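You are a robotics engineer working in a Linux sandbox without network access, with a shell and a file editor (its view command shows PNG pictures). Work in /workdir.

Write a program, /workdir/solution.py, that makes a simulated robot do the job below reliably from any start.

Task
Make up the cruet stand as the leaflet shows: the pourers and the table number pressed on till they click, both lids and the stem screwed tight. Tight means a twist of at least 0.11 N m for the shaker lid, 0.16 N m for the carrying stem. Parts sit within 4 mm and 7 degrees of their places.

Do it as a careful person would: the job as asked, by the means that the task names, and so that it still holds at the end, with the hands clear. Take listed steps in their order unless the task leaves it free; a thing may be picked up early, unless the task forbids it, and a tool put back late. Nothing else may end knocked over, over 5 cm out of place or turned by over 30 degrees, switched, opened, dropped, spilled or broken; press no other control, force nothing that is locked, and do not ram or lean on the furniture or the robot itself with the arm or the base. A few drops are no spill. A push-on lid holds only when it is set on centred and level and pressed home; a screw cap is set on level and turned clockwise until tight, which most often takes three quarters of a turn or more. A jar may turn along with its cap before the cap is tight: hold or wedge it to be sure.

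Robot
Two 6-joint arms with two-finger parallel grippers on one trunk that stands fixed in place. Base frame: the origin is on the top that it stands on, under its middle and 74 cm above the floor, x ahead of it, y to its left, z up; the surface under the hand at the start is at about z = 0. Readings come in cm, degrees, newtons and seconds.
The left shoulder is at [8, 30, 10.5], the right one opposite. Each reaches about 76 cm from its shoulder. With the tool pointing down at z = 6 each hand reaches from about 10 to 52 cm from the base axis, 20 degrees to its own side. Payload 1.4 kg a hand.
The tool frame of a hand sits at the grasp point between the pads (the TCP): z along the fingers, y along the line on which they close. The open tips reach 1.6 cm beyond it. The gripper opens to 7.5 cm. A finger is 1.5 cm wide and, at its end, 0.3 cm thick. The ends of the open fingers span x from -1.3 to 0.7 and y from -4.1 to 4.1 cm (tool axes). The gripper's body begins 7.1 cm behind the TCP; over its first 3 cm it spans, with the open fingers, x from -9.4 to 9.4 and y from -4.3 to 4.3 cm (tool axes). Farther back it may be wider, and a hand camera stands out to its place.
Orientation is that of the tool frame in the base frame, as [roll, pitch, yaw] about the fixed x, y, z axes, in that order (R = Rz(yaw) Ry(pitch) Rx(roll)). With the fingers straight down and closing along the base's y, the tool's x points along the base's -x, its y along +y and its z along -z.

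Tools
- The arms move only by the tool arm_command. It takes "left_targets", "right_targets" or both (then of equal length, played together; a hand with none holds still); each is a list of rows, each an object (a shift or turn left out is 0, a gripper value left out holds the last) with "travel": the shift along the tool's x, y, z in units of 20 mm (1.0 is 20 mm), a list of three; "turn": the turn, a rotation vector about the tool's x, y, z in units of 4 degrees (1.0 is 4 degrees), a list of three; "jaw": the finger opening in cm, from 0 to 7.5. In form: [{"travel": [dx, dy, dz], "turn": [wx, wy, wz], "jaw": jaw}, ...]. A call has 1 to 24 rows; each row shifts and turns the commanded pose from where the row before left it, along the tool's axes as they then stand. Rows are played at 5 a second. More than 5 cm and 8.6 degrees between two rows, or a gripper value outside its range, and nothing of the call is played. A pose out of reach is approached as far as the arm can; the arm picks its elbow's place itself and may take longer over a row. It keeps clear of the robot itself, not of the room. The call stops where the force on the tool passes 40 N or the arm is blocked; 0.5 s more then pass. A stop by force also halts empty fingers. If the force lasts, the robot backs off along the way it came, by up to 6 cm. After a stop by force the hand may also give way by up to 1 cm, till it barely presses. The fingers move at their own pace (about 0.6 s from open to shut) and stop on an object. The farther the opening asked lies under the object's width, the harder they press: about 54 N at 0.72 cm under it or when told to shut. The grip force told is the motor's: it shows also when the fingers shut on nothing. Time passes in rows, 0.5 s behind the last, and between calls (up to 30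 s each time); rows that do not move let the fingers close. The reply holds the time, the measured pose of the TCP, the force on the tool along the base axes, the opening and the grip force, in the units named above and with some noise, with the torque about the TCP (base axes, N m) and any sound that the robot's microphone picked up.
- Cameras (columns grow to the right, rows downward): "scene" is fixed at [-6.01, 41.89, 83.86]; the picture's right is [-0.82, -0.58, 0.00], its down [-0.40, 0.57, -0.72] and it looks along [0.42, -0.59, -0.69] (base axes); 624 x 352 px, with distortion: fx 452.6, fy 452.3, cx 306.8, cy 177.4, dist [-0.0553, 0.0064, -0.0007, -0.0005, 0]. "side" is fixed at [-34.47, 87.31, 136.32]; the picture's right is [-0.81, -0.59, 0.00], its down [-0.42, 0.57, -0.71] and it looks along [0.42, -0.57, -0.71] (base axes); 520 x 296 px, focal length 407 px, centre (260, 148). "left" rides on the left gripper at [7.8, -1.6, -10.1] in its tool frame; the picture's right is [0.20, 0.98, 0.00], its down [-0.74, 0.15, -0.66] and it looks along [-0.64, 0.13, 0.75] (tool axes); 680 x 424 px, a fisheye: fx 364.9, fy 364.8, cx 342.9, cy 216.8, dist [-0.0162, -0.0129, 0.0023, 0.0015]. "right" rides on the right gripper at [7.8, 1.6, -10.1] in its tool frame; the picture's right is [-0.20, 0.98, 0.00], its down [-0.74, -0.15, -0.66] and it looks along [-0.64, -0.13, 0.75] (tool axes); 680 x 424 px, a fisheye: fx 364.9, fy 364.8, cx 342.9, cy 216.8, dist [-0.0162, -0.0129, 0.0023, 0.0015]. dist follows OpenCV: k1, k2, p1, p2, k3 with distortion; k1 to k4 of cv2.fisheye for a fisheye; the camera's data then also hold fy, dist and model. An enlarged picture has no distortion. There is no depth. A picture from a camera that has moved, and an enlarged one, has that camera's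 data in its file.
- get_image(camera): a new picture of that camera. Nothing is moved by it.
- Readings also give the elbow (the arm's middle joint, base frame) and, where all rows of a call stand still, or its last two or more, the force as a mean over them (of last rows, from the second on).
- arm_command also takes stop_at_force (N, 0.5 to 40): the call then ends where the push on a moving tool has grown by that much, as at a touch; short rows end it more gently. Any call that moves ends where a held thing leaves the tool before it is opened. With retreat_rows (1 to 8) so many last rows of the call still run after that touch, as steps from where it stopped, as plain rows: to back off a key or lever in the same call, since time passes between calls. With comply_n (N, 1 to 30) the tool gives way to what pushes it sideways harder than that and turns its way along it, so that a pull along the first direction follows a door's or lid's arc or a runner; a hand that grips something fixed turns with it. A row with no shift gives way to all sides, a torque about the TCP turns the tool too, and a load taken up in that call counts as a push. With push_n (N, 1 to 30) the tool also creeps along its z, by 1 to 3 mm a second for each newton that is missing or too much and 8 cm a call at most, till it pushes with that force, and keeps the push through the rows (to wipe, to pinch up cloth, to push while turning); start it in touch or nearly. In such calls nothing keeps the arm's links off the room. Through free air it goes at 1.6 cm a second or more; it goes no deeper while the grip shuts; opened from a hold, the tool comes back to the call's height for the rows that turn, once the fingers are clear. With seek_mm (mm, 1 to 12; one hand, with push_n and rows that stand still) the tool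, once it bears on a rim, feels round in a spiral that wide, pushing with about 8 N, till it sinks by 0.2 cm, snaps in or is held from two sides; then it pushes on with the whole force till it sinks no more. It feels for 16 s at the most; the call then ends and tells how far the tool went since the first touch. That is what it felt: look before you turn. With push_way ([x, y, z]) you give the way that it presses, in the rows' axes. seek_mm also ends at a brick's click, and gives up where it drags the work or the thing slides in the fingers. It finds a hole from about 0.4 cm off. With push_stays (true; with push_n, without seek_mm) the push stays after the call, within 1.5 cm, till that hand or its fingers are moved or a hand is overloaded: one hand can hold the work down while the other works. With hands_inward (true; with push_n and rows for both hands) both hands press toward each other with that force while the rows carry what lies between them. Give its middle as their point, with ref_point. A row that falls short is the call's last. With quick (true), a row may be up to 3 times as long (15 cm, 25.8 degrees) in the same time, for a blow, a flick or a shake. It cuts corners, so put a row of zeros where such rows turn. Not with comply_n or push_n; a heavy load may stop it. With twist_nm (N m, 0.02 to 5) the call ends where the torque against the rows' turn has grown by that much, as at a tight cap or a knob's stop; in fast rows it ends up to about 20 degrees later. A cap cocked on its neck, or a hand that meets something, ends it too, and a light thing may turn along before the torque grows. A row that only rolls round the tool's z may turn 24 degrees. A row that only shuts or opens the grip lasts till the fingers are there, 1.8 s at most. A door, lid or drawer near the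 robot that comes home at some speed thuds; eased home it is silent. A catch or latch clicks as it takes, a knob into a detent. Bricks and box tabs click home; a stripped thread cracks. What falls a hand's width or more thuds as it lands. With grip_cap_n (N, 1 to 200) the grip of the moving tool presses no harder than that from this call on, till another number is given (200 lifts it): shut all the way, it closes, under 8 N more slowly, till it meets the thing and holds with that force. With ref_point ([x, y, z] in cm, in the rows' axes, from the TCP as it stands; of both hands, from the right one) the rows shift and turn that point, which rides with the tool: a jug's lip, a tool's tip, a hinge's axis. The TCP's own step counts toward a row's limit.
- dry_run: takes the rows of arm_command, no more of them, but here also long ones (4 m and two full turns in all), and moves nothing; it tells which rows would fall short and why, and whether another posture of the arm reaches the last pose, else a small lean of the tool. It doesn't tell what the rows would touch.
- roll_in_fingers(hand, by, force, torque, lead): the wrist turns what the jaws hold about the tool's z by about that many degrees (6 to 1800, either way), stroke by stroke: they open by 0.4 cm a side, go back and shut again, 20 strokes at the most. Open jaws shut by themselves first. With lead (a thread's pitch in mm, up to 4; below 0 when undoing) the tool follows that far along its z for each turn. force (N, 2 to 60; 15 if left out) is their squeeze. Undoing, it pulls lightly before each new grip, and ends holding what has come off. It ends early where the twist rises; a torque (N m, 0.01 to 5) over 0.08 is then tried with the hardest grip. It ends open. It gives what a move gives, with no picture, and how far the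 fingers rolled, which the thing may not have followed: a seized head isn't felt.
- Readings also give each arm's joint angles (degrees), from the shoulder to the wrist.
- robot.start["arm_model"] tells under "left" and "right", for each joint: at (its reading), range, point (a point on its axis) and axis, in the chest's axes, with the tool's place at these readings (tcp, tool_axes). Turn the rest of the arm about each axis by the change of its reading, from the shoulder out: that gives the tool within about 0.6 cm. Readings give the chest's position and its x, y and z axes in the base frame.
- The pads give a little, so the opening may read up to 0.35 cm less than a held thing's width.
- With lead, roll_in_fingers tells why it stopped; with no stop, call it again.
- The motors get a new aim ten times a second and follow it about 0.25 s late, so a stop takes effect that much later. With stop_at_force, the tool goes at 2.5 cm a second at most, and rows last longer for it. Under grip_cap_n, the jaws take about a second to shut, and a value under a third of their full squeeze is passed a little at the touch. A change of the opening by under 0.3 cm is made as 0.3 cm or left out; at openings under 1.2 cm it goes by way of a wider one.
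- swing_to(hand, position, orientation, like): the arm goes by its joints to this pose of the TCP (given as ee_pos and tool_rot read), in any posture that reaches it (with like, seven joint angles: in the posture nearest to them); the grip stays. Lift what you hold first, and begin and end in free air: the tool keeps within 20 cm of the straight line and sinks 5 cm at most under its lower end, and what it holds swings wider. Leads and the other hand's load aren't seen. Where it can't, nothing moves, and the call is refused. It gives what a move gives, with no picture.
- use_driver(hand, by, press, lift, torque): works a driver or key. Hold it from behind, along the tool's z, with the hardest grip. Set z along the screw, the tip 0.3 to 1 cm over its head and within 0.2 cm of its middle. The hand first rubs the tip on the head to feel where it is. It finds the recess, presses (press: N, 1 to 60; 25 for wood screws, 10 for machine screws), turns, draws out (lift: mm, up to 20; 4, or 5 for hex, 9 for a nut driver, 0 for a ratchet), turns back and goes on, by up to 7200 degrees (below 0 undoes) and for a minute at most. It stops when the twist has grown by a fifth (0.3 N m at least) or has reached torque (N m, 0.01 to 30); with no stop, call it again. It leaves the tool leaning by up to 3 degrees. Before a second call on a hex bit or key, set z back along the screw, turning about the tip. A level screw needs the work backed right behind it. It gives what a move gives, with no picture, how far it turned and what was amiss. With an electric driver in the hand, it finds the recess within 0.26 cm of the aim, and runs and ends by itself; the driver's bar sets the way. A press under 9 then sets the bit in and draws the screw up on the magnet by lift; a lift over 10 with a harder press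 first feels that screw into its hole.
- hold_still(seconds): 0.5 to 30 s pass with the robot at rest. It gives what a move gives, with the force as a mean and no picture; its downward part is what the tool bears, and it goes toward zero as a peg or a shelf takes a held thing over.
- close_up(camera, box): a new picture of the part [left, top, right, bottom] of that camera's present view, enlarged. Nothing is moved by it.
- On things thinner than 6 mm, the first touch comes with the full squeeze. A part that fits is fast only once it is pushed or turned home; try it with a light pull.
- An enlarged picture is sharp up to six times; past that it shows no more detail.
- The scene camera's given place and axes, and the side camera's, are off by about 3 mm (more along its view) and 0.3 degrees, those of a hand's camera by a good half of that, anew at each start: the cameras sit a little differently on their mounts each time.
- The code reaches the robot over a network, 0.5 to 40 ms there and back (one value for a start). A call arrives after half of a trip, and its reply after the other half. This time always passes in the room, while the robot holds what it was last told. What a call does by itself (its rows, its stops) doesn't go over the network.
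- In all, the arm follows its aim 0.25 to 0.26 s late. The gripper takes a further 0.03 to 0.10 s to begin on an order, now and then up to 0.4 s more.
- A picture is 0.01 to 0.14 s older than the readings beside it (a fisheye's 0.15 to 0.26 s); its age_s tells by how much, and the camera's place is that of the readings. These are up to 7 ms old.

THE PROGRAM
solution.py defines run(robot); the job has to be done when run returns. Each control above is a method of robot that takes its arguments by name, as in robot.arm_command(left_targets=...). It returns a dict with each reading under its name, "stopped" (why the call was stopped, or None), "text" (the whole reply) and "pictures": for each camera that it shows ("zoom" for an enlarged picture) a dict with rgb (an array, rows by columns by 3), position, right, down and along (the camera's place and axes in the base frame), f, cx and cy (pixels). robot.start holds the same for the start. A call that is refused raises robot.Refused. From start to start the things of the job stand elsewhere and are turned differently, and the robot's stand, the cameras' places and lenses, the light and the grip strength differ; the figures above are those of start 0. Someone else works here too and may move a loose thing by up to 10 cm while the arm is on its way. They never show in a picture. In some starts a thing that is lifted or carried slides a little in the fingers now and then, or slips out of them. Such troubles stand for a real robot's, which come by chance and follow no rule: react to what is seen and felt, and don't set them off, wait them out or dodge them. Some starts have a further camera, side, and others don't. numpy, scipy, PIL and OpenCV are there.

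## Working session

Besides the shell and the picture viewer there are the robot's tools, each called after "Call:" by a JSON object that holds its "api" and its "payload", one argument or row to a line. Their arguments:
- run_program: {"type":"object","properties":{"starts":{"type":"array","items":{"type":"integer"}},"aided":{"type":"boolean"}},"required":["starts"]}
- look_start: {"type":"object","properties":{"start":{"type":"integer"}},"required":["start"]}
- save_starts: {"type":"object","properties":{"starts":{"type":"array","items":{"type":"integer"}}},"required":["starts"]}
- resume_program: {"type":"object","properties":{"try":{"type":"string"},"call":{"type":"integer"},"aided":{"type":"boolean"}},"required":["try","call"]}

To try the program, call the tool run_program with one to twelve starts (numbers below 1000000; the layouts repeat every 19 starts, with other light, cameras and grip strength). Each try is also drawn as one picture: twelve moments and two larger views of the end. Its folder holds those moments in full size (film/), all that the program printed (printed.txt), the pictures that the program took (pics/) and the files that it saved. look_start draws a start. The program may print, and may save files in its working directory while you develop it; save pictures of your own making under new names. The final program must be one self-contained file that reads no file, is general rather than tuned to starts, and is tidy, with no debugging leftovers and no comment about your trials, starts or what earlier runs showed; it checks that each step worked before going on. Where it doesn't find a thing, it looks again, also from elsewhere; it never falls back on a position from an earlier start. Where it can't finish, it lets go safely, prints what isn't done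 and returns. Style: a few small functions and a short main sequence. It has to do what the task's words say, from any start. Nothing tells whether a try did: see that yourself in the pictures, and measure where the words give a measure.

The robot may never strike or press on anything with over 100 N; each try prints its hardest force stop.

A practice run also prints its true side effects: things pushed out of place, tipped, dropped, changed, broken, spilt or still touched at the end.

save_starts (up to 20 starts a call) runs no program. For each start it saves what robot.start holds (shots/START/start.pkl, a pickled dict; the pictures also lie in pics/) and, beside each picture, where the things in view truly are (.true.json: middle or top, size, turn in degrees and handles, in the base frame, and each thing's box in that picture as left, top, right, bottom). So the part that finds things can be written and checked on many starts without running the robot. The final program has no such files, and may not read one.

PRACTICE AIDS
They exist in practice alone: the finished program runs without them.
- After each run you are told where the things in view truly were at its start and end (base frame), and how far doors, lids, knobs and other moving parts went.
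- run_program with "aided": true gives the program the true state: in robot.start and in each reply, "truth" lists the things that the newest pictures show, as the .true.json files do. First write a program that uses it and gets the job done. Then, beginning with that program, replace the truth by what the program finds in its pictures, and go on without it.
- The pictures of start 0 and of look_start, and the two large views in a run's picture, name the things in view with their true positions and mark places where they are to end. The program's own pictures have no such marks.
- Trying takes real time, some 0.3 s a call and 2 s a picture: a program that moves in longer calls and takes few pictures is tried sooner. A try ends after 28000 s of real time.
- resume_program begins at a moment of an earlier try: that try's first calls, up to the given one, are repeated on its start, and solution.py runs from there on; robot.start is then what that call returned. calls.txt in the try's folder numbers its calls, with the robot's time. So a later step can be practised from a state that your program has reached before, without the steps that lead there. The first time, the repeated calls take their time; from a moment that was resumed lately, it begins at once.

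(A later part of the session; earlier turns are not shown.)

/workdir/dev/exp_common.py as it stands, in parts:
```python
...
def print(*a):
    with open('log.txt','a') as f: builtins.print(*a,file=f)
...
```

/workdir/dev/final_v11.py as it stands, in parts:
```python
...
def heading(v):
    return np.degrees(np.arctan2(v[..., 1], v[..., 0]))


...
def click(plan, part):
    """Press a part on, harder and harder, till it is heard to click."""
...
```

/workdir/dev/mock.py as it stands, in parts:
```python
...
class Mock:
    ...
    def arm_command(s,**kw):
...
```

```bash
cd /workdir && cat src/m4_world.py
```

```text
# ---------------------------------------------------------------- what is known of the room

class Belief:
    """A Kalman filter over the errors of all bodies."""

    def __init__(self):
        self.cov, self.bodies = np.zeros((0, 0)), []

    def add(self, body, spread):
        slot = slice(len(self.cov), len(self.cov) + len(spread))
        self.cov = np.pad(self.cov, (0, len(spread)))
        self.cov[slot, slot] = np.diag(np.square(spread))
        self.bodies.append(body)
        return slot

    def whiten(self, rows, noise):
        """The root of a measurement's covariance, and the gain from the whitened measurement to the errors."""
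        root = np.linalg.cholesky(rows @ self.cov @ rows.T + np.diag(np.square(noise)))
        return root, np.linalg.solve(root, rows @ self.cov).T

    def update(self, gain, u, share):
        self.cov -= gain @ share @ gain.T
        step = gain @ u
        for body in self.bodies:
            body.correct(step[body.slot])

    def state(self):
        return self.cov.copy(), [dict(vars(body)) for body in self.bodies]

    def restore(self, state):
        self.cov = state[0].copy()
        for body, values in zip(self.bodies, state[1]):
            vars(body).update(values)

    def transform(self, slot, rows):
        self.cov[slot] = rows @ self.cov
        self.cov[:, slot] = self.cov @ rows.T


def spread(turn, at):
    return np.r_[np.ones(3) * turn, np.ones(3) * at]


class Body:
    """Something rigid whose pose on its parent is estimated."""

    def __init__(self, parent, local, doubt, shape=None, name=''):
        self.parent, self.local, self.shape, self.name, self.misses = parent, local, shape, name, 0
        self.belief = parent.belief if parent else Belief()
        self.slot = self.belief.add(self, doubt)

    @property
    def T(self):
        return self.parent.T @ self.local if self.parent else self.local

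    def chain(self):
        """This body and all that carry it."""
        return [self] + (self.parent.chain() if self.parent else [])

    def correct(self, step):
        self.local = nudge(self.local, step)

    def motion(self):
        """How the errors turn and shift this body in the room."""
        rows = self.parent.motion() if self.parent else np.zeros((6, len(self.belief.cov)))
        rows[:, self.slot] += adjoint(self.T)
        return rows

    def error(self, other):
        """How the errors turn and shift this body, in its own axes, against another."""
        return adjoint(inv(self.T)) @ (self.motion() - other.motion())

    def doubt(self, other):
        rows = self.error(other)
        return rows @ self.belief.cov @ rows.T

    def loosen(self, turn, at, about=None):
        """Allow for an unknown turn and shift of that size, in the room's axes or about some pose."""
        axes = adjoint(inv(self.T) @ (shift(*self.T[:3, 3]) if about is None else about))
        self.belief.cov[self.slot, self.slot] += axes * spread(turn, at) ** 2 @ axes.T

    def attach(self, parent):
        self.belief.transform(self.slot, self.error(parent))
        self.parent, self.local = parent, inv(parent.T) @ self.T

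    def put(self, parent, local, turn, at):
        """Forget what was known of this body and start again from a pose."""
        self.belief.transform(self.slot, np.zeros((6, len(self.belief.cov))))
        self.parent, self.local, self.misses = parent, local, 0
        self.loosen(turn, at)

    def constrain(self, other, misfit, noise):
        """Take in that misfit(pose on the other body) is about zero."""
        T = inv(other.T) @ self.T
        slope = np.array([misfit(nudge(T, step)) - misfit(T) for step in np.eye(6) / 1e3]).T * 1e3
        root, gain = self.belief.whiten(slope @ self.error(other), noise)
        self.belief.update(gain, np.linalg.solve(root, -misfit(T)), np.eye(len(root)))

    def distance(self, points):
        """From points to this body's solids; under zero within them."""
        P, nearest = apply(inv(self.T), points), np.full(len(points), 99.0)
        corners = self.shape.mesh.quads[::7, 0]
        near = ((P > corners.min(0) - 9) & (P < corners.max(0) + 9)).all(1)
        P = P[near]
        for s in self.shape.solids:
            x, y = np.abs(P[:, 0] - s.x) - s.half_x, np.abs(P[:, 1] - s.y) - s.half_y
            flat = outside(x, y) - s.radius
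            flat = np.abs(flat) - s.wall if s.wall else flat
            nearest[near] = np.minimum(nearest[near], outside(flat, np.maximum(s.low - P[:, 2], P[:, 2] - s.high)))
        return nearest


def outside(a, b):
    return np.hypot(np.maximum(a, 0), np.maximum(b, 0)) + np.minimum(np.maximum(a, b), 0)


def read_pose(reply, hand):
    axes = Rotation.from_euler('xyz', reply[hand + '_tool_rot'], degrees=True).as_matrix()
    return frame(axes, reply[hand + '_ee_pos'])


class Arm(Body):
    """An arm whose joints differ from their readings by an offset, a slope, their play and a slow drift."""
    PLAY = np.array([.22, .22, .22, .22, .22, .42])
    STIFFNESS = np.radians([80, 80, 80, 10, 10, 10])
    DRIFT = .4

    def __init__(self, robot, table, name):
        super().__init__(table, None, np.repeat([2, .6, .08, self.DRIFT], 6), name=name)
        self.robot, self.errors = robot, np.r_[np.zeros(12), self.PLAY, np.zeros(6)]
        self.base = np.r_[robot.start['arm_model'][name]['point'][0][:2], robot.start['chest position'][2]]
        self.fingers = {side: Body(self, np.eye(4), spread(.1, .02), shape) for side, shape in FINGERS.items()}
        self.read, self.lag = inverse(self.base, read_pose(robot.start, name)), np.zeros(6)
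        self.held, self.shut, self.heard, self.side = None, False, '', np.sign(self.base[1])
        self.shy, self.mishaps = 0, []
        self.sense(robot.start)
        self.aim = self.given
        self.mount = inv(self.given) @ Picture(robot.start['pictures'][name]).given
        self.camera = Body(self, self.mount, spread(.17, (.13, .13, .22)), name=name)

    def lookout(self, towards):
        """A high pose from which the hand's camera sees the table in that direction."""
        return forward(self.base, self.errors[:6] + [np.clip(towards, -70, 70), -10, 3, 83, 0, 0])[-1]

    @property
    def home(self):
        return self.lookout(25 * self.side)

    def spare(self, q):
        """How far joint angles are from the nearest end of a range."""
        return np.minimum(q - self.errors[:6] - LOW, HIGH - q + self.errors[:6]).min(-1)

    def terms(self, read, lag):
        return np.hstack([np.eye(6), np.diag((read - [0, 30, -10, 55, 0, 0]) / 40), np.diag(lag), np.eye(6)])

    @property
    def q(self):
        return self.read + self.terms(self.read, self.lag) @ self.errors

    @property
    def T(self):
        return forward(self.base, self.q)[-1]

    def correct(self, step):
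        self.errors = self.errors + step

    def motion(self):
        joints = np.array([adjoint(T)[:, :3] @ axis for T, axis in zip(forward(self.base, self.q), AXES)]).T
        rows = np.zeros((6, len(self.belief.cov)))
        rows[:, self.slot] = joints @ self.terms(self.read, self.lag)
        return rows

    def drift(self, travel, more=0):
        """Allow for the errors having changed over so many degrees of travel, and by some more in each joint."""
        keep, slot = np.exp(-travel / 50), slice(self.slot.stop - 6, self.slot.stop)
        self.errors = np.r_[self.errors[:-6], keep * self.errors[-6:]]
        self.belief.transform(slot, np.eye(len(self.belief.cov))[slot] * keep)
        self.belief.cov[slot, slot] += np.eye(6) * (self.DRIFT ** 2 * (1 - keep ** 2) + more ** 2)

    def sense(self, reply, corners=()):
        """Take in the readings after a move that went by these joint readings."""
        self.reply, self.given, self.jaw = reply, read_pose(reply, self.name), reply[self.name + '_grip_width']
        travel, before = 0, self.read
        for read in [*corners, inverse(self.base, self.given)]:
            self.lag = np.clip(self.lag - (read - self.read) / self.PLAY, -1, 1)
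            travel, self.read = travel + length(read - self.read), read
        self.drift(travel, ((self.read - before) / 100) ** 2)
        for side, finger in self.fingers.items():
            finger.local = shift(y=side * self.jaw / 2)

    def reading_for(self, q, lag):
        return np.clip(q - self.terms(q - self.errors[:6], lag) @ self.errors, LOW + 1.5, HIGH - 1.5)

    def play(self, poses, corners=(), touching=False, **options):
        """Command poses, given as they would be read, and tell why the move ended early, if it did.
        In free air the aim is then taken to be where the tool is. An arm that has met the other grows shy of it."""
        poses = spaced(np.concatenate([[self.aim], poses]))
        steps = change(np.concatenate([[self.aim], poses[:-1]]), poses)
        rows = [dict(travel=list(step[3:] / 2), turn=list(step[:3] / 4)) for step in steps]
        for first in range(0, len(rows), 24):
            reply = self.robot.arm_command(**{self.name + '_targets': rows[first:first + 24]}, **options)
            self.heard += reply.get('heard') or ''
            self.shy = min(self.shy + 1.5 * ('meet the other arm' in reply['text']), 6)
            short = re.search(r'out of reach.*?(\d+)', reply['text'])
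            if stopped := reply['stopped'] or short and 'out of reach':
                poses, corners = poses[:first + int(short[1])] if short else poses, ()
                break
        self.sense(reply, corners)
        self.aim = poses[-1] if touching and not reply['stopped'] else self.given
        if self.held and self.jaw < self.held.shape.grip.width - 1:
            part, self.held = self.held, None
            part.put(self.parent, shift(*part.T[:2, 3]), 0, 0)
            self.grip(part.shape.grip.width)
            raise Missing(part)
        return stopped

    def follow(self, corners, pace=2.5):
        """Move by the joints through true joint angles."""
        ways = np.diff([self.q, *corners], axis=0)
        reads = [self.reading_for(q, -np.clip(way / self.PLAY, -1, 1)) for q, way in zip(corners, ways)]
        poses = []
        for a, b in zip([self.read] + reads, reads):
            fine = forward(self.base, np.linspace(a, b, 9))[-1]
            steps = change(fine[:-1], fine[1:])
            count = int(12 * max(length(steps[:, 3:]).max() / pace, length(steps[:, :3]).max() / 7.5)) + 2
            eased = (1 - np.cos(np.linspace(0, np.pi, count + 1)[1:, None])) / 2
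            poses += list(forward(self.base, a + eased * (b - a))[-1])
        stopped = self.play(np.array(poses + poses[-1:]), reads[:-1])
        if stopped and (stopped != 'out of reach' or length(self.q - corners[-1]) > 5):
            raise Trouble(f'the {self.name} arm was stopped: {stopped}')

    def pressing(self, q, at, way=-Z):
        """How far the joints' aims must be set off, per newton, for the tool to bear on a point."""
        levers = [np.cross(T[..., :3, :3] @ axis, at - T[..., :3, 3]) @ way
                  for T, axis in zip(forward(self.base, q), AXES)]
        return np.stack(levers, -1) / 100 / self.STIFFNESS

    def line(self, goal, pace=.6, turn=5, pivot=None, press=None, way=-Z, **options):
        """Move the tool, or a pivot that rides with it, straight to a true pose. With press, it is in touch with
        something and comes to bear straight down with that many newtons."""
        offset = inv(self.T) @ (self.T if pivot is None else pivot)
        step = change(self.T @ offset, goal @ offset)
        count = int(max(length(step[3:]) / pace, length(step[:3]) / turn, 0 if press is None else 3)) + 1
        shares = np.r_[np.arange(1, count + 1) / count, 1][:, None]
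        q = inverse(self.base, nudge(self.T @ offset, shares * step) @ inv(offset))
        reads = np.array([self.reading_for(a, np.clip(self.lag - (a - self.q) / self.PLAY, -1, 1)) for a in q])
        if press is not None:
            ramp, at = np.minimum(shares * count / 4, 1), (forward(self.base, q)[-1] @ offset)[:, :3, 3]
            reads += (1 - ramp) * (inverse(self.base, self.aim) - self.read) + ramp * press * self.pressing(q, at, way)
        return self.play(forward(self.base, reads)[-1], touching=press is not None, **options)

    def settle(self, goal, way):
        """Come to a pose with every joint turning as it will when the tool goes on that way, which leaves no play."""
        q = inverse(self.base, goal)
        back = inverse(self.base, shift(*-way) @ goal) - q
        self.follow([q + np.where(back < -.15, np.minimum(back, -.9), np.maximum(back, .9)), q], pace=.8)

    def grip(self, jaw):
        self.shut = jaw == 0
        self.sense(self.robot.arm_command(**{self.name + '_targets': [dict(jaw=float(min(jaw, 7.5))), {}, {}]}))

    def bulk(self):
        return self.balls(self.q, self.jaw)

    def balls(self, q, jaw, fingers=True):
        """Balls (x, y, z, radius) that fill the hand, what it holds, and the links, at these joint angles."""
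        hand = [(FINGER_BALLS + [0, jaw / 2, 0, 0]) * [1, side, 1, 1] for side in (-1, 1) if fingers]
        hand += [[[*self.mount[:3, 3] - 1.3 * self.mount[:3, 2], 2]], HAND_BALLS]
        if self.held and fingers:
            skin = self.held.shape.mesh.quads[:, 0]
            hand.append(np.pad(apply(self.held.local, skin[::len(skin) // 90 | 1]), ((0, 0), (0, 1))))
        frames = forward(self.base, q)
        groups = [(frames[-1], np.concatenate(hand))] + [(frames[i], balls) for i, balls in LINK_BALLS.items()]
        centres = np.concatenate([apply(T, balls[:, :3]) for T, balls in groups], -2)
        radii = np.concatenate([balls[:, 3:] for _, balls in groups])
        return np.concatenate([centres, np.broadcast_to(radii, centres.shape[:-1] + (1,))], -1)


class Room:
    """The robot, its cameras and the things on the table."""

    def __init__(self, robot):
        self.robot, self.things = robot, []
        self.table = Body(None, np.eye(4), np.zeros(6))
        self.belief = self.table.belief
        self.arms = [Arm(robot, self.table, name) for name in ('left', 'right')]
        self.lenses = {name: Picture(data) for name, data in robot.start['pictures'].items()}
        self.scene = Body(self.table, self.lenses['scene'].given, spread(.3, (.3, .3, .5)), name='scene')
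        self.cameras = [arm.camera for arm in self.arms] + [self.scene]

    def other(self, arm):
        return self.arms[arm is self.arms[0]]

    def view(self, camera, picture):
        """The estimated pose from which a picture was taken."""
        if camera is self.scene:
            return camera.T @ inv(self.lenses[camera.name].given) @ picture.given
        return camera.T @ inv(camera.parent.given @ camera.parent.mount) @ picture.given

    def snap(self, camera, at=None, half=8):
        """A new picture; enlarged, if a point is given, to about half cm round it. None if that is not in view."""
        lens = self.lenses[camera.name]
        if at is None:
            return Picture(self.robot.get_image(camera=camera.name)['pictures'][camera.name], lens)
        Q = apply(inv(camera.T), at)
        uv, reach = lens.project(Q), max(half * lens.focal[0] / length(Q), 24)
        if Q[2] < 0 or not lens.inside(uv, 10):
            return None
        box = np.clip([uv - reach, uv + reach], 0, lens.size).astype(int).ravel().tolist()
        return Picture(self.robot.close_up(camera=camera.name, box=box)['pictures']['zoom'], lens)

    def stage(self, camera, picture):
        """The bodies in a picture with their meshes and poses, and what else hides them, in the camera's frame."""
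        back, bodies = inv(self.view(camera, picture)), []
        for body in self.things + [finger for arm in self.arms for finger in arm.fingers.values()]:
            Q = apply(back @ body.T, body.shape.mesh.quads[::11, 0])
            if np.any((Q[:, 2] > 1) & picture.inside(picture.project(Q), -20)):
                bodies.append(body)
        balls = np.concatenate([arm.balls(arm.q, 0, False) for arm in self.arms if arm is not camera.parent])
        return (bodies, [(body.shape.mesh, back @ body.T) for body in bodies],
                [(PALM, back @ arm.T) for arm in self.arms], np.c_[apply(back, balls[:, :3]), balls[:, 3]])

    def look(self, camera, at=None, half=8, picture=None):
        """Correct the belief by a picture. Gives, for each body that should be in view, how much of it was found."""
        picture = picture or self.snap(camera, at, half)
        bodies, placed, others, balls = self.stage(camera, picture) if picture else [[]] * 4
        if not bodies:
            return {}
        rows = np.concatenate([np.pad(body.error(camera), ((0, 1), (0, 0))) for body in bodies])
        noise = np.concatenate([np.r_[spread(.15, .02 + .0004 * length(T[:3, 3])),
                                      .4 + .015 * picture.focal[0] / length(T[:3, 3])] for _, T in placed])
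        root, gain = self.belief.whiten(rows, noise)
        u, told, found, seen = fit(picture, placed, others, balls, root)
        self.belief.update(gain, u, np.eye(len(u)) - inv(np.eye(len(u)) + told))
        DBG.looked(self, camera, picture, bodies, found, seen, u)  # dbg
        for body, share, amount in zip(bodies, found, seen):
            if amount > 20 or share > .4:
                body.misses = (body.misses + 1) * (share < .15)
        return {body: share for body, share, amount in zip(bodies, found, seen) if amount > 10}
```

```bash
cd /workdir && cat > solution.py <<'E'
import numpy as np
from scipy.spatial.transform import Rotation


def run(robot):
    r = robot.start
    hand = min(('left', 'right'), key=lambda h: abs(r[h + '_grip_width'] - 4.3))
    def axes():
        return Rotation.from_euler('xyz', r[hand + '_tool_rot'], degrees=True).as_matrix()
    def show(tag):
        t = robot.get_image(camera='scene').get('truth') or []
        t = t.get('things', t) if isinstance(t, dict) else t
        print(tag, r[hand + '_ee_pos'], r[hand + '_force'], r.get('heard'), r.get('stopped'),
              [(x['name'], x['centre'], x['yaw'], x['tilt']) for x in t if x['name'] in ('table number', 'carrying stem')])
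    show('start ' + hand)
    up = axes().T @ [0, 0, 1]
    r = robot.arm_command(**{hand + '_targets': [dict(turn=list(up * 30 / 4 / 10))] * 10 + [{}]}, ref_point=[.15, 0, 1.15])
    show('turned')
    for force in range(8, 31, 4):
        down = axes().T @ [0, 0, -1]
        r = robot.arm_command(**{hand + '_targets': [{}] * 12}, push_n=force, push_way=list(down), push_stays=True)
        show('push %d' % force)
        if r.get('heard'):
            break
    r = robot.arm_command(**{hand + '_targets': [dict(jaw=6.5), {}, {}]})
    show('open')
E
```

```text
(no output)
```

Call:
{"api": "resume_program", "payload": {
  "try": "028_start170",
  "call": 907,
  "aided": true
}}

```text
start 170: the program ran to its end; ended at 1455 s after 11 calls; force stops 0; side effects: none; picture: runs/029_start170/film.png
truly, at the start (base frame, cm): cruet stand base middle [38.0, -22.5, 1.3], turned -90.0 degrees; small oil cruet middle [47.0, 10.0, 5.7], turned -90.0 degrees; small vinegar cruet middle [47.0, -1.0, 5.7], turned -90.0 degrees; glazed salt shaker middle [39.3, -40.4, 3.4], turned -138.0 degrees; glazed pepper shaker middle [36.3, -52.5, 3.4], turned -91.0 degrees; toothpick holder middle [28.0, 4.5, 3.7], turned -90.0 degrees; cruet pourer middle [37.0, 10.0, 3.3], turned -90.0 degrees; cruet pourer middle [37.0, -1.0, 3.3], turned -90.0 degrees; shaker lid middle [27.5, -44.3, 1.4], turned -91.0 degrees; shaker lid middle [27.3, -52.3, 1.4], turned -91.0 degrees; carrying stem middle [45.7, -57.7, 7.6], turned -91.0 degrees; table number middle [50.9, -26.4, 0.9], turned 50.0 degrees; leaflet middle [64.7, -24.0, 13.3], turned -90.0 degrees; cruet tray middle [36.8, -51.5, 1.1], turned -91.0 degrees; cruet tray middle [38.0, 5.0, 0.9], turned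 -90.0 degrees
truly, at the end (base frame, cm): cruet stand base middle [38.1, -22.5, 1.3], turned -90.0 degrees; small oil cruet middle [41.0, -16.3, 6.2], turned -99.0 degrees; small vinegar cruet middle [41.2, -28.8, 6.2], turned -76.0 degrees; glazed salt shaker middle [34.3, -16.4, 3.9], turned 148.0 degrees; glazed pepper shaker middle [34.2, -28.6, 3.9], turned -144.0 degrees; toothpick holder middle [34.0, -22.6, 4.2], turned -130.0 degrees; cruet pourer middle [41.2, -28.8, 13.0], turned -159.0 degrees; cruet pourer middle [41.0, -16.3, 13.0], turned -107.0 degrees; shaker lid middle [34.3, -16.4, 6.9], turned 66.0 degrees; shaker lid middle [34.2, -28.6, 6.9], turned 72.0 degrees; carrying stem middle [41.1, -22.5, 8.6], turned -21.0 degrees; table number middle [41.1, -22.5, 17.1], turned 120.0 degrees; leaflet middle [64.7, -24.0, 13.3], turned -90.0 degrees; cruet tray middle [38.2, 4.9, 0.9], turned -90.0 degrees; cruet tray middle [36.8, -51.5, 1.1], turned -91.0 degrees
start right [40.7, -22.37, 18.94] [-1.4, 0.6, 1.1] None None [('carrying stem', [41.1, -22.5, 8.6], -21.0, 0), ('table number', [41.1, -22.5, 17.3], 91.0, 1)]
turned [40.66, -22.68, 18.9] [-4.9, -0.3, -0.5] None None [('carrying stem', [41.1, -22.5, 8.6], -21.0, 0), ('table number', [41.1, -22.6, 17.3], 120.0, 2)]
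push 8 [40.53, -22.71, 18.78] [-2.9, 0.3, 8.8] None None [('carrying stem', [41.1, -22.5, 8.6], -21.0, 0), ('table number', [41.1, -22.6, 17.3], 120.0, 2)]
push 12 [40.47, -22.71, 18.66] [-4.8, -1.4, 13.7] None None [('carrying stem', [41.1, -22.5, 8.6], -21.0, 0), ('table number', [41.0, -22.6, 17.2], 120.0, 3)]
push 16 [40.51, -22.63, 18.5] [-5.9, -1.3, 16.4] snap None [('carrying stem', [41.1, -22.5, 8.6], -21.0, 0), ('table number', [41.1, -22.5, 17.1], 120.0, 0)]
open [40.46, -22.65, 14.92] [0.9, 0.4, 1.2] None None [('carrying stem', [41.1, -22.5, 8.6], -21.0, 0), ('table number', [41.1, -22.5, 17.1], 120.0, 0)]
```

```bash
cd /workdir && cp solution.py dev/exp_yaw.py && cp dev/final_v11.py solution.py
```

```text
(no output)
```

```bash
cd /workdir && md5sum solution.py dev/final_v11.py && diff -r src dev/src_v11 && echo same
cat src/dbg.py; cat dev/lib.py; cat src/x1.py src/x_resume.py; for r in 027_start150 027_start159 028_start160 028_start171; do ls -la --time-style=full-iso runs/$r | head -14; done
```

```text
c16afdb78d1dcfc1e1eefab659f74577  solution.py
c16afdb78d1dcfc1e1eefab659f74577  dev/final_v11.py
same
import builtins, pickle, time
np.set_printoptions(precision=2, suppress=True, linewidth=200)
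class DBG:
    truth = []; n = 0; keep = True; dump = False; last = {}; t = 0; calls = 0; pics = []
    NAMES = {'stand': 'cruet stand base', 'oil': 'small oil cruet', 'vinegar': 'small vinegar cruet', 'salt': 'glazed salt shaker', 'pepper': 'glazed pepper shaker',
             'holder': 'toothpick holder', 'pourer': 'cruet pourer', 'lid': 'shaker lid', 'stem': 'carrying stem', 'number': 'table number', 'tray': 'cruet tray'}
    @staticmethod
    def log(*a):
        with open('log.txt', 'a') as f: builtins.print(f'[{DBG.calls}|{DBG.t:.0f}]', *a, file=f)
    @staticmethod
    def true(body):
        key = next((k for k in DBG.NAMES if k in body.name.split(' ')), None)
        c = [t for t in DBG.truth if key and t['name'] == DBG.NAMES[key] and 'size' in t]
        if not c: return None
        return min(c, key=lambda t: length(apply(body.T, [0, 0, t['size'][2] / 2]) - t['centre']))
    @staticmethod
    def err(body):
        t = DBG.true(body)
        return '' if t is None else '%s tilt %.0f/%s' % (np.round(apply(body.T, [0, 0, t['size'][2] / 2]) - t['centre'], 2), tilt(body.T), t['tilt'])
    @staticmethod
    def looked(room, camera, p, bodies, found, seen, u):
        DBG.n += 1
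        DBG.log('look', DBG.n, camera.name, '|u|=%.1f' % length(u), ' '.join('%s:%.2f/%d' % (b.name.replace(' ', '_') or 'f', f, s) for b, f, s in zip(bodies, found, seen) if s > 3))
        if DBG.keep:
            b, placed, others, balls = room.stage(camera, p)
            R = p.render(placed + others, balls)
            if DBG.dump: pickle.dump(({**p.__dict__, 'rgb': p.rgb.astype(np.uint8), 'tints': None}, [(x.name, T) for x, (_, T) in zip(b, placed)], [T for _, T in others], balls), open('d%03d.pkl' % DBG.n, 'wb'))
            im = (255 * (p.rgb[:, :, ::-1] / 255) ** .7).astype(np.uint8).copy()
            for m, T in placed:
                for x in p.outline(m, T, R)[1]: cv2.circle(im, tuple(np.rint(x * 16).astype(int).tolist()), 11, (255, 255, 0), -1, cv2.LINE_AA, 4)
            cv2.imwrite('v%03d_%s.jpg' % (DBG.n, camera.name), im, [1, 88])
    @staticmethod
    def located(thing, q, T):
        b = copy(thing); b.parent, b.local = None, T
        others = [a for a, B in DBG.best if length(middle(thing.shape, B) - middle(thing.shape, T)) > 3]
        t = DBG.true(b)
        DBG.log('located', thing.name, '%.2f/%.2f' % (q, max(others + [0])), DBG.err(b) or T[:3, 3], 'axis %.0f' % heading(T[:3, 2]) if tilt(T) > 45 else 'yaw %.0f' % heading(T[:3, 0]), t and t['yaw'])
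    @staticmethod
    def show(tag, arm, *parts):
        DBG.log('  ##', tag, arm.reply[arm.name+'_force'], arm.reply[arm.name+'_moment'], 'z %.2f' % arm.given[2,3], arm.jaw, *['%s %d %d |' % (t['centre'], t['yaw'], t['tilt']) for p in parts if (t := DBG.true(p))], DBG.err(parts[0]))
    @staticmethod
    def save(room, thing, views, area):
        for v in views:
            if not hasattr(v.picture, 'id'):
                v.picture.id = DBG.saved = getattr(DBG, 'saved', 0) + 1
                pickle.dump(({**v.picture.__dict__, 'rgb': v.picture.rgb.astype(np.uint8), 'tints': None, 'hues': None}, v.back, [(0 if m is PALM else 1 if m is FINGERS[1].mesh else -1, T) for m, T in v.hands], v.balls), open('p%03d.pkl' % DBG.saved, 'wb'))
        with open('spots.pkl', 'ab') as f: pickle.dump((thing.name, [v.picture.id for v in views], area, [(t.name, t.T) for t in room.things], DBG.truth), f)
    @staticmethod
    def trouble(room, trouble):
        DBG.log('TROUBLE', trouble)
        with open('troubles.pkl', 'ab') as f: pickle.dump((DBG.calls, str(trouble), [(t.name, t.T, t.parent.name) for t in room.things], [(a.q, a.jaw) for a in room.arms], DBG.truth), f)
    @staticmethod
    def noway(room, arm, goal):
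        ends = np.array([arm.q, inverse(arm.base, goal)]); g = gaps(arm, ends, arm.jaw, room.things, room.other(arm).bulk())
        names = ['table', 'foot'] + [t.name for t in room.things if t is not arm.held] + ['other', 'self']
        DBG.log('  NOWAY', arm.name, *ends.round(), [[(n, round(x, 1)) for n, x in zip(names, r.tolist()) if x < 2.5] for r in g])
        with open('noway.pkl', 'ab') as f: pickle.dump((DBG.calls, arm.name, goal, [(t.name, t.T, t.parent.name) for t in room.things], [(a.q, a.jaw, a.shy, a.held and a.held.name) for a in room.arms]), f)
    @staticmethod
    def final(room):
        things = DBG.things
        room.snap(room.scene, things['stand'].T[:3, 3] + 6 * Z, 16)
        for camera in room.cameras: room.snap(camera)
        S = DBG.true(things['stand'])
        if S: DBG.log('FINAL', S['centre'], S['yaw'], *['\n   %s %s' % (p.name, (t := DBG.true(p)) and (apply(inv(shift(*S['centre'][:2]) @ spin(Z, S['yaw'] + 90)), t['centre']).round(1), t['yaw'] - S['yaw'], t['tilt'])) for p, _ in steps(things)])
    drops = []; room = None
    @staticmethod
    def inject(f, k, kw):
        for arm in DBG.room.arms if DBG.room and k == 'arm_command' else ():
            key = arm.name + '_targets'
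            if arm.held and arm.held.name in DBG.drops and len(kw.get(key, ())) >= 6 and len(kw) == 1 and DBG.rng.random() < .6:
                DBG.drops.remove(arm.held.name)
                f(**{key: kw[key][:DBG.rng.integers(2, len(kw[key]))]})
                f(**{key: [dict(jaw=min(arm.jaw + .8, 7.5)), {}]})
                r = dict(f(**{key: [dict(jaw=0.)]})); r['stopped'] = 'the held thing has left the tool'
                DBG.log('DROPPED', arm.held.name, r[arm.name + '_ee_pos'], r[arm.name + '_grip_width'], r.get('heard'))
                return r
    @staticmethod
    def wrap(robot):
        class W:
            def __getattr__(s, k):
                f = getattr(robot, k)
                if not callable(f) or k == 'Refused': return f
                def g(**kw):
                    r = DBG.inject(f, k, kw) or f(**kw); DBG.calls += 1
                    if r.get('truth'):
                        names = {t['name'] for t in r['truth']}
                        DBG.truth = r['truth'] + [t for t in DBG.truth if t['name'] not in names or (t['name'] in ('cruet tray', 'cruet pourer', 'shaker lid') and sum(u['name'] == t['name'] for u in r['truth']) < 2 and all(length(np.subtract(t['centre'], u['centre'])) > 2.5 for u in r['truth'] if u['name'] == t['name']))][:14]
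                    DBG.t = r.get('time', DBG.t)
                    if k not in ('get_image', 'close_up'):
                        extra = {a: v for a, v in r.items() if not a.startswith(('left_', 'right_', 'chest')) and a not in ('text', 'truth', 'pictures', 'time') and v is not None and 'joints allow' not in a and not a.startswith(('stops so', 'stopped in'))}
                        opts = {a: v for a, v in kw.items() if not a.endswith('targets') and a != 'push_way'}
                        if extra or set(opts) - {'grip_cap_n'}:
                            h = 'left' if 'left_targets' in kw else 'right'
                            DBG.log('  call', h[0], opts, 'pos', r.get(h + '_ee_pos'), 'F', r.get(h + '_force'), 'M', r.get(h + '_moment'), extra)
                    return r
                return g
        DBG.truth = robot.start.get('truth', [])
        return W()


import pickle,time,json,glob,sys
for m in('m1_geo','m2_shapes','m3_see'): exec(open(f'/workdir/src/{m}.py').read())
np.set_printoptions(precision=2, suppress=True, linewidth=170)
def read_pose(r,h): return frame(Rotation.from_euler('xyz',r[h+'_tool_rot'],degrees=True).as_matrix(),r[h+'_ee_pos'])
NOB=np.zeros((0,4))
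def draw(p,placed,others=[],balls=NOB,scale=2,gamma=.7):
    R=p.render(placed+others,balls)
    im=cv2.resize((255*(p.rgb[:,:,::-1]/255)**gamma).astype(np.uint8),None,fx=scale,fy=scale,interpolation=cv2.INTER_CUBIC)
    for m,T in placed:
        for u in (p.outline(m,T,R)[1]+.5)*scale-.5: cv2.circle(im,tuple(np.rint(u*16).astype(int).tolist()),14,(255,255,0),-1,cv2.LINE_AA,4)
    return im
def start(s): return pickle.load(open(f'/workdir/shots/{s}/start.pkl','rb'))
def things(s):
    out={}
    for f in sorted(glob.glob(f'/workdir/shots/{s}/pics/*.true.json')):
        for t in json.load(open(f))['things']:
            if 'size' in t: out[(t['name'],tuple(t['centre']))]=t
    return list(out.values())
KIND={'cruet stand base':STAND,'small oil cruet':cruet('yellow'),'small vinegar cruet':cruet('red'),'glazed salt shaker':shaker('white'),'glazed pepper shaker':shaker('black'),'toothpick holder':HOLDER,'cruet pourer':POURER,'shaker lid':LID,'carrying stem':STEM,'table number':NUMBER}
def upright_pose(t): return pose((t['yaw']+90)*Z,np.array(t['centre'])-t['size'][2]/2*Z)


def run(robot):
    room, things = revive(robot, ['right'])
    part, below = things['first lid'], things['salt shaker']
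    seat = Seat(below, shift(z=4.95), 1.1, press=30, twist=.2)
    here = holds(room, room.things, part, seat, np.outer([0, 1], np.abs(LEANS) < 11) > 0)
    plan = carry(room, here, here, seat); arm = plan.arm
    DBG.log('PLAN', plan.cost, arm.name, plan.lean, plan.sweep, part.parent.name)
    arm.grip(opening(part))
    close_on(room, plan, part, plan.place)
    def rel():
        a, b = DBG.true(part), DBG.true(below)
        return (a['yaw'] - b['yaw']) % 360
    for press, side in (8, 0), (8, 0), (8, 0), (8, 0), (14, 0), (20, 0), (20, 0), (26, 0), (26, 0), (30, 0), (26, 5), (26, 5), (26, 9), (26, 9):
        start = arm.T
        way = -Z + side / press * unit((things['stand'].T[:3, 3] - part.T[:3, 3]) * [1, 1, 0])
        arm.line(start, pivot=part.T, press=press, way=way)
        ms = []
        for k in range(4):
            stopped = arm.line(turned(arm.T, part.T, plan.sweep / 4), turn=5, pivot=part.T, press=press, way=way)
            ms.append((arm.reply[arm.name + '_moment'][2], rel()))
        DBG.show('turned %d %d %s %s' % (press, side, ms, stopped), arm, part, below)
        arm.line(arm.T, press=0)
        arm.grip(part.shape.grip.width + 1.2)
        arm.line(turned(arm.T, part.T, heading((start @ inv(arm.T))[:3, 0]) * -1), turn=7.5, pivot=part.T)
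        below.loosen(0, (.1, .1, 0))
        room.look(arm.camera)
        shut(arm, part, grasp_on(part, plan, plan.place))
    DBG.log('stand', DBG.err(things['stand']))
    # calibrate in the air
    below.attach(arm); arm.line(shift(z=6) @ arm.T)
    room.things.remove(below); room.things.remove(part)
    goal = shift(*(np.array([27, 2, 13]) - below.T[:3, 3])) @ arm.T
    arm.line(shift(z=goal[2, 3] - arm.T[2, 3]) @ arm.T); arm.line(goal)
    room.things += [below, part]
    left = room.arms[0]
    air = Seat(room.table, below.T)
    below.shape = below.shape._replace(grip=Grip(2, .3, 3.8))
    h = holds(room, [t for t in room.things if t is not part], below, air, np.outer([1, 0], np.abs(np.abs(LEANS) - 85) < 21) > 0, arm.bulk())
    p2 = carry(room, h, h, air)
    DBG.log('PLAN2', p2.cost, p2.lean)
    left.grip(7)
    travel(room, left, coming(p2.pick, [7])[0], may_ask=False); room.look(left.camera)
    left.line(coming(grasp_on(below, p2, p2.pick), [4])[0]); room.look(left.camera)
    left.line(grasp_on(below, p2, p2.pick)); left.grip(0)
    DBG.log('left jaw', left.jaw)
    for k in range(22):
        arm.play(np.array([turned(arm.aim, part.T, 2.5)] * 2), touching=True)
        r = arm.reply
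        DBG.log('  ## cal', k, rel(), r['right_moment'], r['right_force'], r['left_moment'], r['left_force'], 'yaw %.1f' % heading(arm.given[:3, 0]), DBG.true(part)['yaw'])


def revive(robot, back=()):
    """Dev only: rebuild the room from the truth."""
    for hand in back:
        robot.arm_command(**{hand + '_targets': [dict(travel=[0, 0, -.6])] * 5 + [{}]})
    start = dict(robot.hold_still(seconds=.5)); start['pictures'] = {}
    robot = DBG.wrap(robot)
    for c in 'left', 'right', 'scene':
        start['pictures'][c] = robot.get_image(camera=c)['pictures'][c]
    start['arm_model'] = {h: {'point': [[6, y, 0]]} for h, y in (('left', 30), ('right', -30))}
    start['chest position'] = [0, 0, 10.5]
    type(robot).start = start
    room = Room(robot)
    things = {}

    def add():
        for name, shape in KINDS.items():
            if name in things:
                continue
            if name == 'leaflet':
                if 'stand' not in things: continue
                T = things['stand'].T @ pose(29 * Y, (17, 0, 0)); doubt = spread(1, (1, 2, .3))
            else:
                key = next(k for k in DBG.NAMES if k in name.split(' '))
                c = sorted([t for t in DBG.truth if t['name'] == DBG.NAMES[key] and 'size' in t and not any(b.shape is shape and length(middle(shape, b.T) - t['centre']) < 2 for b in things.values())], key=lambda t: (-t['centre'][2] // 3, -t['centre'][1]))
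                if not c: continue
                t = c[0]
                T = shift(*t['centre']) @ spin(Z, t['yaw'] + (90 if t['tilt'] < 45 else -90)) @ spin(Y, t['tilt'] * (t['tilt'] > 45)) @ shift(z=-t['size'][2] / 2)
                doubt = spread((.3, .3, 1), (.1, .1, .05)) if t['tilt'] < 45 else spread(5, .2)
            things[name] = Body(room.table, T, doubt, shape, name); room.things.append(things[name])
    add()
    for arm in room.arms:
        arm.line(shift(z=max(0, 20 - arm.T[2, 3])) @ arm.T, pace=1.5)
    for c in 'left', 'right', 'scene':
        robot.get_image(camera=c)
    add()
    for arm in room.arms:
        travel(room, arm, arm.lookout(heading(np.array([38, -12, 0]) - arm.base) + 20 * arm.side))
        for c in arm.name, 'scene':
            robot.get_image(camera=c)
        add()
    for part, seat in steps(things):
        if seated(part, seat, 3):
            part.attach(seat.on)
        elif part.shape.socket and not lying(part.T):
            room.things.append(Body(part, np.eye(4), np.zeros(6), part.shape.socket, 'socket'))
    for k in range(2):
        for arm in room.arms:
            travel(room, arm, arm.lookout(heading(things['stand'].T[:3, 3] - arm.base) + 15 * k * arm.side)); room.look(arm.camera)
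        room.look(room.scene, things['stand'].T[:3, 3], 20)
    DBG.log('revived', [(n, DBG.err(t), t.parent.name) for n, t in things.items() if n != 'leaflet'][:3])
    return room, things
total 95956
drwxr-xr-x   4 agent agent   32768 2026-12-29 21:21:14.948931064 +0000 .
drwxr-xr-x 120 agent agent    4096 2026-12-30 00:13:29.617366963 +0000 ..
-rw-r--r--   1 agent agent   29567 1970-01-01 00:00:00.000000000 +0000 calls.txt
drwxr-xr-x   2 agent agent    4096 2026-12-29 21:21:14.828931059 +0000 film
-rw-r--r--   1 agent agent 1429678 1970-01-01 00:00:00.000000000 +0000 film.png
-rw-r--r--   1 agent agent  185906 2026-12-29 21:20:07.300928211 +0000 log.txt
-rw-r--r--   1 agent agent    3672 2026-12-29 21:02:40.844517512 +0000 noway.pkl
-rw-r--r--   1 agent agent  660928 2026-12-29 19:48:11.889247818 +0000 p001.pkl
-rw-r--r--   1 agent agent  660597 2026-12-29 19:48:11.889832809 +0000 p002.pkl
-rw-r--r--   1 agent agent  660597 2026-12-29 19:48:11.890277679 +0000 p003.pkl
-rw-r--r--   1 agent agent  868838 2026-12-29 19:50:10.366352210 +0000 p004.pkl
-rw-r--r--   1 agent agent  868507 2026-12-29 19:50:10.366887230 +0000 p005.pkl
-rw-r--r--   1 agent agent  868838 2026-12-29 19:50:10.380700578 +0000 p006.pkl
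total 1636
drwxr-xr-x   4 agent agent    4096 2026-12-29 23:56:01.961322775 +0000 .
drwxr-xr-x 120 agent agent    4096 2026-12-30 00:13:29.617366963 +0000 ..
-rw-r--r--   1 agent agent   22200 1970-01-01 00:00:00.000000000 +0000 calls.txt
drwxr-xr-x   2 agent agent    4096 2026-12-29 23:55:59.581322675 +0000 film
-rw-r--r--   1 agent agent 1523589 1970-01-01 00:00:00.000000000 +0000 film.png
drwxr-xr-x   2 agent agent   24576 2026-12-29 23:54:43.152235706 +0000 pics
-rw-r--r--   1 agent agent       0 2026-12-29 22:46:14.169146141 +0000 printed.txt
-rw-r--r--   1 agent agent   83506 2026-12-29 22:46:13.841146127 +0000 solution.py
total 1576
drwxr-xr-x   4 agent agent    4096 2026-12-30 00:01:41.757337107 +0000 .
drwxr-xr-x 120 agent agent    4096 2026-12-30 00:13:29.617366963 +0000 ..
-rw-r--r--   1 agent agent   24243 1970-01-01 00:00:00.000000000 +0000 calls.txt
drwxr-xr-x   2 agent agent    4096 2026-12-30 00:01:41.573337099 +0000 film
-rw-r--r--   1 agent agent 1451894 1970-01-01 00:00:00.000000000 +0000 film.png
drwxr-xr-x   2 agent agent   32768 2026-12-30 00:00:28.924222282 +0000 pics
-rw-r--r--   1 agent agent       0 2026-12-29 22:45:05.351725743 +0000 printed.txt
-rw-r--r--   1 agent agent   83506 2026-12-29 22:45:05.025967020 +0000 solution.pyls: cannot access 'runs/027_start150': No such file or directory
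```

```bash
cd /workdir && cat src/m6_find.py; nproc; free -g
```

```text
# ---------------------------------------------------------------- finding things

AREA = np.array([[12, -68], [70, 48]])
View = namedtuple('View', 'picture back hands balls')


def keep(room, camera, picture):
    """A picture with where it was taken from and where the robot was in it."""
    room.look(camera, picture=picture)
    bodies, placed, others, balls = room.stage(camera, picture)
    fingers = [pair for body, pair in zip(bodies, placed) if body not in room.things]
    return View(picture, inv(room.view(camera, picture)), fingers + others, balls)


def overview(room, centre, asides=(0, -28, 28)):
    """Enlarged views from the fixed camera, along the table."""
    pictures = [room.snap(room.scene, centre + aside * Y, 24) for aside in asides]
    return [keep(room, room.scene, picture) for picture in pictures if picture]


def tour(room, centre, asides):
    """Views from both hands, turned outwards from a point by these angles. A hand that holds something stays put."""
    views = []
    for arm in room.arms:
        for aside in asides[:1] if arm.held else asides:
            if not arm.held:
                with suppress(Trouble):
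                    travel(room, arm, arm.lookout(heading(centre - arm.base) + aside * arm.side))
            views.append(keep(room, arm.camera, room.snap(arm.camera)))
    return views


def resting(shape, lean):
    """A thing at rest with that tilt, on the floor and centred over the origin, and its radius there."""
    corners = apply(spin(Y, lean), shape.mesh.quads[:, 0])
    size = np.ptp(corners, axis=0) * [.5, .5, 0]
    return shift(*-corners.min(0) - size) @ spin(Y, lean), length(size)


def floor(room, places):
    """The places, raised on to whatever level floor is there."""
    places = np.c_[places[:, :2], np.zeros(len(places))]
    for height in .4, .9:
        for thing in room.things:
            if not thing.shape.grip:
                places[thing.distance(places * [1, 1, 0] + (height - .1) * Z) < 0, 2] = height
    return places


def match(scenes, mesh, poses, gap, exact):
    """By view, how well a mesh shows at each of some poses that are much alike, and how much that counts.
    What is hidden or runs along a backdrop's edge does not count; what other things explain counts against it."""
    found, count = np.zeros((2, len(scenes), len(poses))), 70 if exact else 24
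    for k, ((picture, back, *_), (depth, colour)) in enumerate(scenes):
        placed = back @ poses
        T = placed[len(poses) // 2]
        if not np.any((placed[:, 2, 3] > 5) & picture.inside(picture.project(placed[:, :3, 3]), -40)):
            continue
        points, _, normals, colours, weights = picture.outline(mesh, T, exact and picture.render([(mesh, T)]))
        if weights.sum() < 4:
            continue
        some = evenly(weights, count)
        Q = apply(placed, points[some])
        uv, normals, colours = picture.project(Q), normals[some], colours[some]
        pixels = max(gap * picture.focal[0] / length(T[:3, 3]), 1.5)
        inner, outer = picture.pixel(uv - pixels * normals), picture.pixel(uv + pixels * normals)
        shown = picture.inside(uv, 3) & (np.minimum(depth[inner], depth[outer]) > length(Q) - 1.5)
        shown &= (colour[inner] == colour[outer]) | ~(BACKDROPS[colour[inner]] & BACKDROPS[colour[outer]])
        fresh = (colour[inner] != colours) & (colour[inner] == colour[outer])
        votes = picture.contrast(uv, normals, colours, pixels)
        votes -= .5 * np.abs(picture.contrast(uv, normals[:, ::-1] * [1, -1], colours, pixels))
        painted, novel = picture.painted(mesh, placed, (depth, colour), count // 2)
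        found[0, k] = painted * (np.sum(shown * fresh * votes, 1) / np.maximum(shown.sum(1), count / 2) + .3 * novel)
        found[1, k] = min(weights.sum() / 40, 2) ** .5 * shown.mean(1)
    return found


def scan(room, scenes, shape, lean, centre, half, step, turn, exact):
    """By yaw, the best score and pose on a square grid of a thing that rests with that tilt.
    An exact scan lets the views disagree a little on the place."""
    rest, radius = resting(shape, lean)
    side, turns = np.arange(-half, half + step / 2, step), 360 if 45 < lean < 135 else shape.turns
    places = floor(room, centre + np.array(list(itertools.product(side, side)))) * [1, 1, bool(shape.grip)]
    free = cdist(places, [arm.base for arm in room.arms]).min(1) < 62 + radius / 2
    for thing, height in itertools.product(room.things, {.6 + rest[2, 3], middle(shape, rest)[2] + .6}):
        free &= thing.name == 'socket' or thing.distance(places + height * Z) > .3
    mesh, likely, found = shape.mesh, shape.tilts[lean] * np.where(places[:, 2] == .9, .7, 1), [(-1, shift(*centre))]
    if shape.socket and not lean:
        mesh, likely = merge(mesh, shape.socket.mesh), np.where(places[:, 2] == .4, 1, .7)
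    for yaw in np.arange(0, turns or 1, max(np.degrees(1.5 * step / radius), turn)) - turns / 2 if free.any() else ():
        poses, maps = frame(np.eye(3), places) @ spin(Z, yaw) @ rest, np.zeros((2, len(scenes), len(places)))
        maps[..., free] = match(scenes, mesh, poses[free], .75 * step, exact)
        maps[0] *= maps[1]
        if exact:
            nearby = maximum_filter(maps.reshape(-1, len(side), len(side)), (1, 5, 5))
            maps = .1 * maps + .9 * nearby.reshape(maps.shape)
        scores = np.where(free, likely * maps[0].sum(0) / (maps[1].sum(0) + .5), -1)
        found.append((scores.max(), poses[scores.argmax()]))
    return max(found, key=score)


def middle(shape, T):
    corners = shape.mesh.quads[:, 0]
    return apply(T, (corners.min(0) + corners.max(0)) / 2)


def spot(room, views, shape, area):
    """How well, and at which pose, a thing shows best in the views."""
    known = [(thing.shape.mesh, thing.T) for thing in room.things]
    scenes = [(view, view.picture.render([(mesh, view.back @ T) for mesh, T in known] + view.hands, view.balls))
              for view in views]
    (half, turn), guesses = (5, 60) if shape.grip else (3 if shape is LEAFLET else 8, 0), []
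    tiles = list(itertools.product(*map(np.arange, area[0] + half, area[1] + half / 2, [2 * half] * 2)))
    for lean in shape.tilts:
        step, search = min(.45 + resting(shape, lean)[1] / 20, half / 4), partial(scan, room, scenes, shape, lean)
        rough = sorted([search(centre, half, step, turn, False) for centre in tiles], key=score)
        finer = sorted([search(middle(shape, T)[:2], 1.5, step, 0, False) for _, T in rough[-6:]], key=score)
        guesses += [search(middle(shape, T)[:2], 1.75, .4 * step, turn / 4, True) for quality, T in finer[-3:]
                    if quality > .6 * finer[-1][0]]
    DBG.best = sorted(guesses, key=score)[::-1]  # dbg
    return max(guesses, key=score, default=rough[0])


def locate(room, thing, views, area, enough):
    """Put a thing where it shows best, if it shows well enough anywhere."""
    DBG.save(room, thing, views, area)  # dbg
    quality, T = spot(room, views, thing.shape, area)
    DBG.located(thing, quality, T)  # dbg
    if quality > enough:
        thing.put(room.table, T, *((7, .5) if lying(T) else ((.7, .7, 2 * bool(thing.shape.turns)), (.5, .5, .1))))
        room.things.append(thing)
        if thing.shape.socket and not lying(T):
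            room.things.append(Body(thing, np.eye(4), np.zeros(6), thing.shape.socket, 'socket'))
    return quality > enough


def around(centre, reach):
    return np.clip(centre[:2] + [[-reach], [reach]], *AREA)


def work_area(room):
    """The part of the table round both trays, or all of it while these are not known."""
    corners = [apply(thing.T, thing.shape.mesh.quads[:, 0])[:, :2] for thing in room.things if thing.shape is TRAY]
    return np.clip([np.min(corners, (0, 1)) - 10, np.max(corners, (0, 1)) + 10], *AREA) if len(corners) == 2 else AREA


def survey(room):
    """Look for all things, and take the clearest finds first. Gives them by name.
    One that does not show is looked for again when it is needed."""
    centre = np.r_[AREA.mean(0), 0]
    things = {name: Body(room.table, shift(*centre), np.zeros(6), shape, name) for name, shape in KINDS.items()}
    stand, views = things['stand'], overview(room, centre)
    for arm in room.arms:
        travel(room, arm, arm.lookout(arm.q[0]))
    for asides in (90,), (10,), (50,):
        if locate(room, stand, views, AREA, .28):
            break
        tour(room, centre, asides)
        views = overview(room, centre)
    else:
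        raise Trouble('the stand was not found')
    views, centre = [], stand.T[:3, 3]
    for asides, enough in ((0, 42), .5), ((-8, 22, 60), .42), ((), .22):
        if asides:
            views += tour(room, centre, asides) + overview(room, centre)
        for thing in things.values():
            if thing not in room.things:
                area = around(centre + 25 * X, 12) if thing.shape is LEAFLET else work_area(room)
                locate(room, thing, views, area, enough if thing.shape.grip else .26)
        if all(thing in room.things for thing in things.values() if thing.shape.grip):
            break
    return things


def find_again(room, thing):
    """Look for a thing anew: from where the hands are, then from elsewhere and farther afield.
    If what it stood on is gone as well, that is looked for."""
    last, before = middle(thing.shape, thing.T), list(room.things)
    if thing.parent in room.things:
        tour(room, last, [10])
        looks, thing.misses = [room.look(camera, last) for camera in room.cameras], 0
        lost = [body for body in thing.chain()[:-1] if max(look.get(body, 0) for look in looks) < .3]
        if thing not in lost:
            return
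        thing = lost[-1]
    riders = [other for other in before if thing in other.chain()]
    room.things = [other for other in before if other not in riders]
    try:
        views = [keep(room, arm.camera, room.snap(arm.camera)) for arm in room.arms]
        for asides, reach, enough in ((), 12, .45), ((0, 25), 16, .34), ((-15, 45), None, .22):
            views += tour(room, last, asides) + overview(room, last, [0] if reach else [-28, 28])
            if locate(room, thing, views, around(last, reach) if reach else work_area(room), enough):
                before = room.things + [other for other in riders if other is not thing and other.name != 'socket']
                break
    finally:
        room.things = before
        for other in riders:
            other.misses = 0


2
               total        used        free      shared  buff/cache   available
Mem:               3           0           3           0           0           3
Swap:              0           0           0
```

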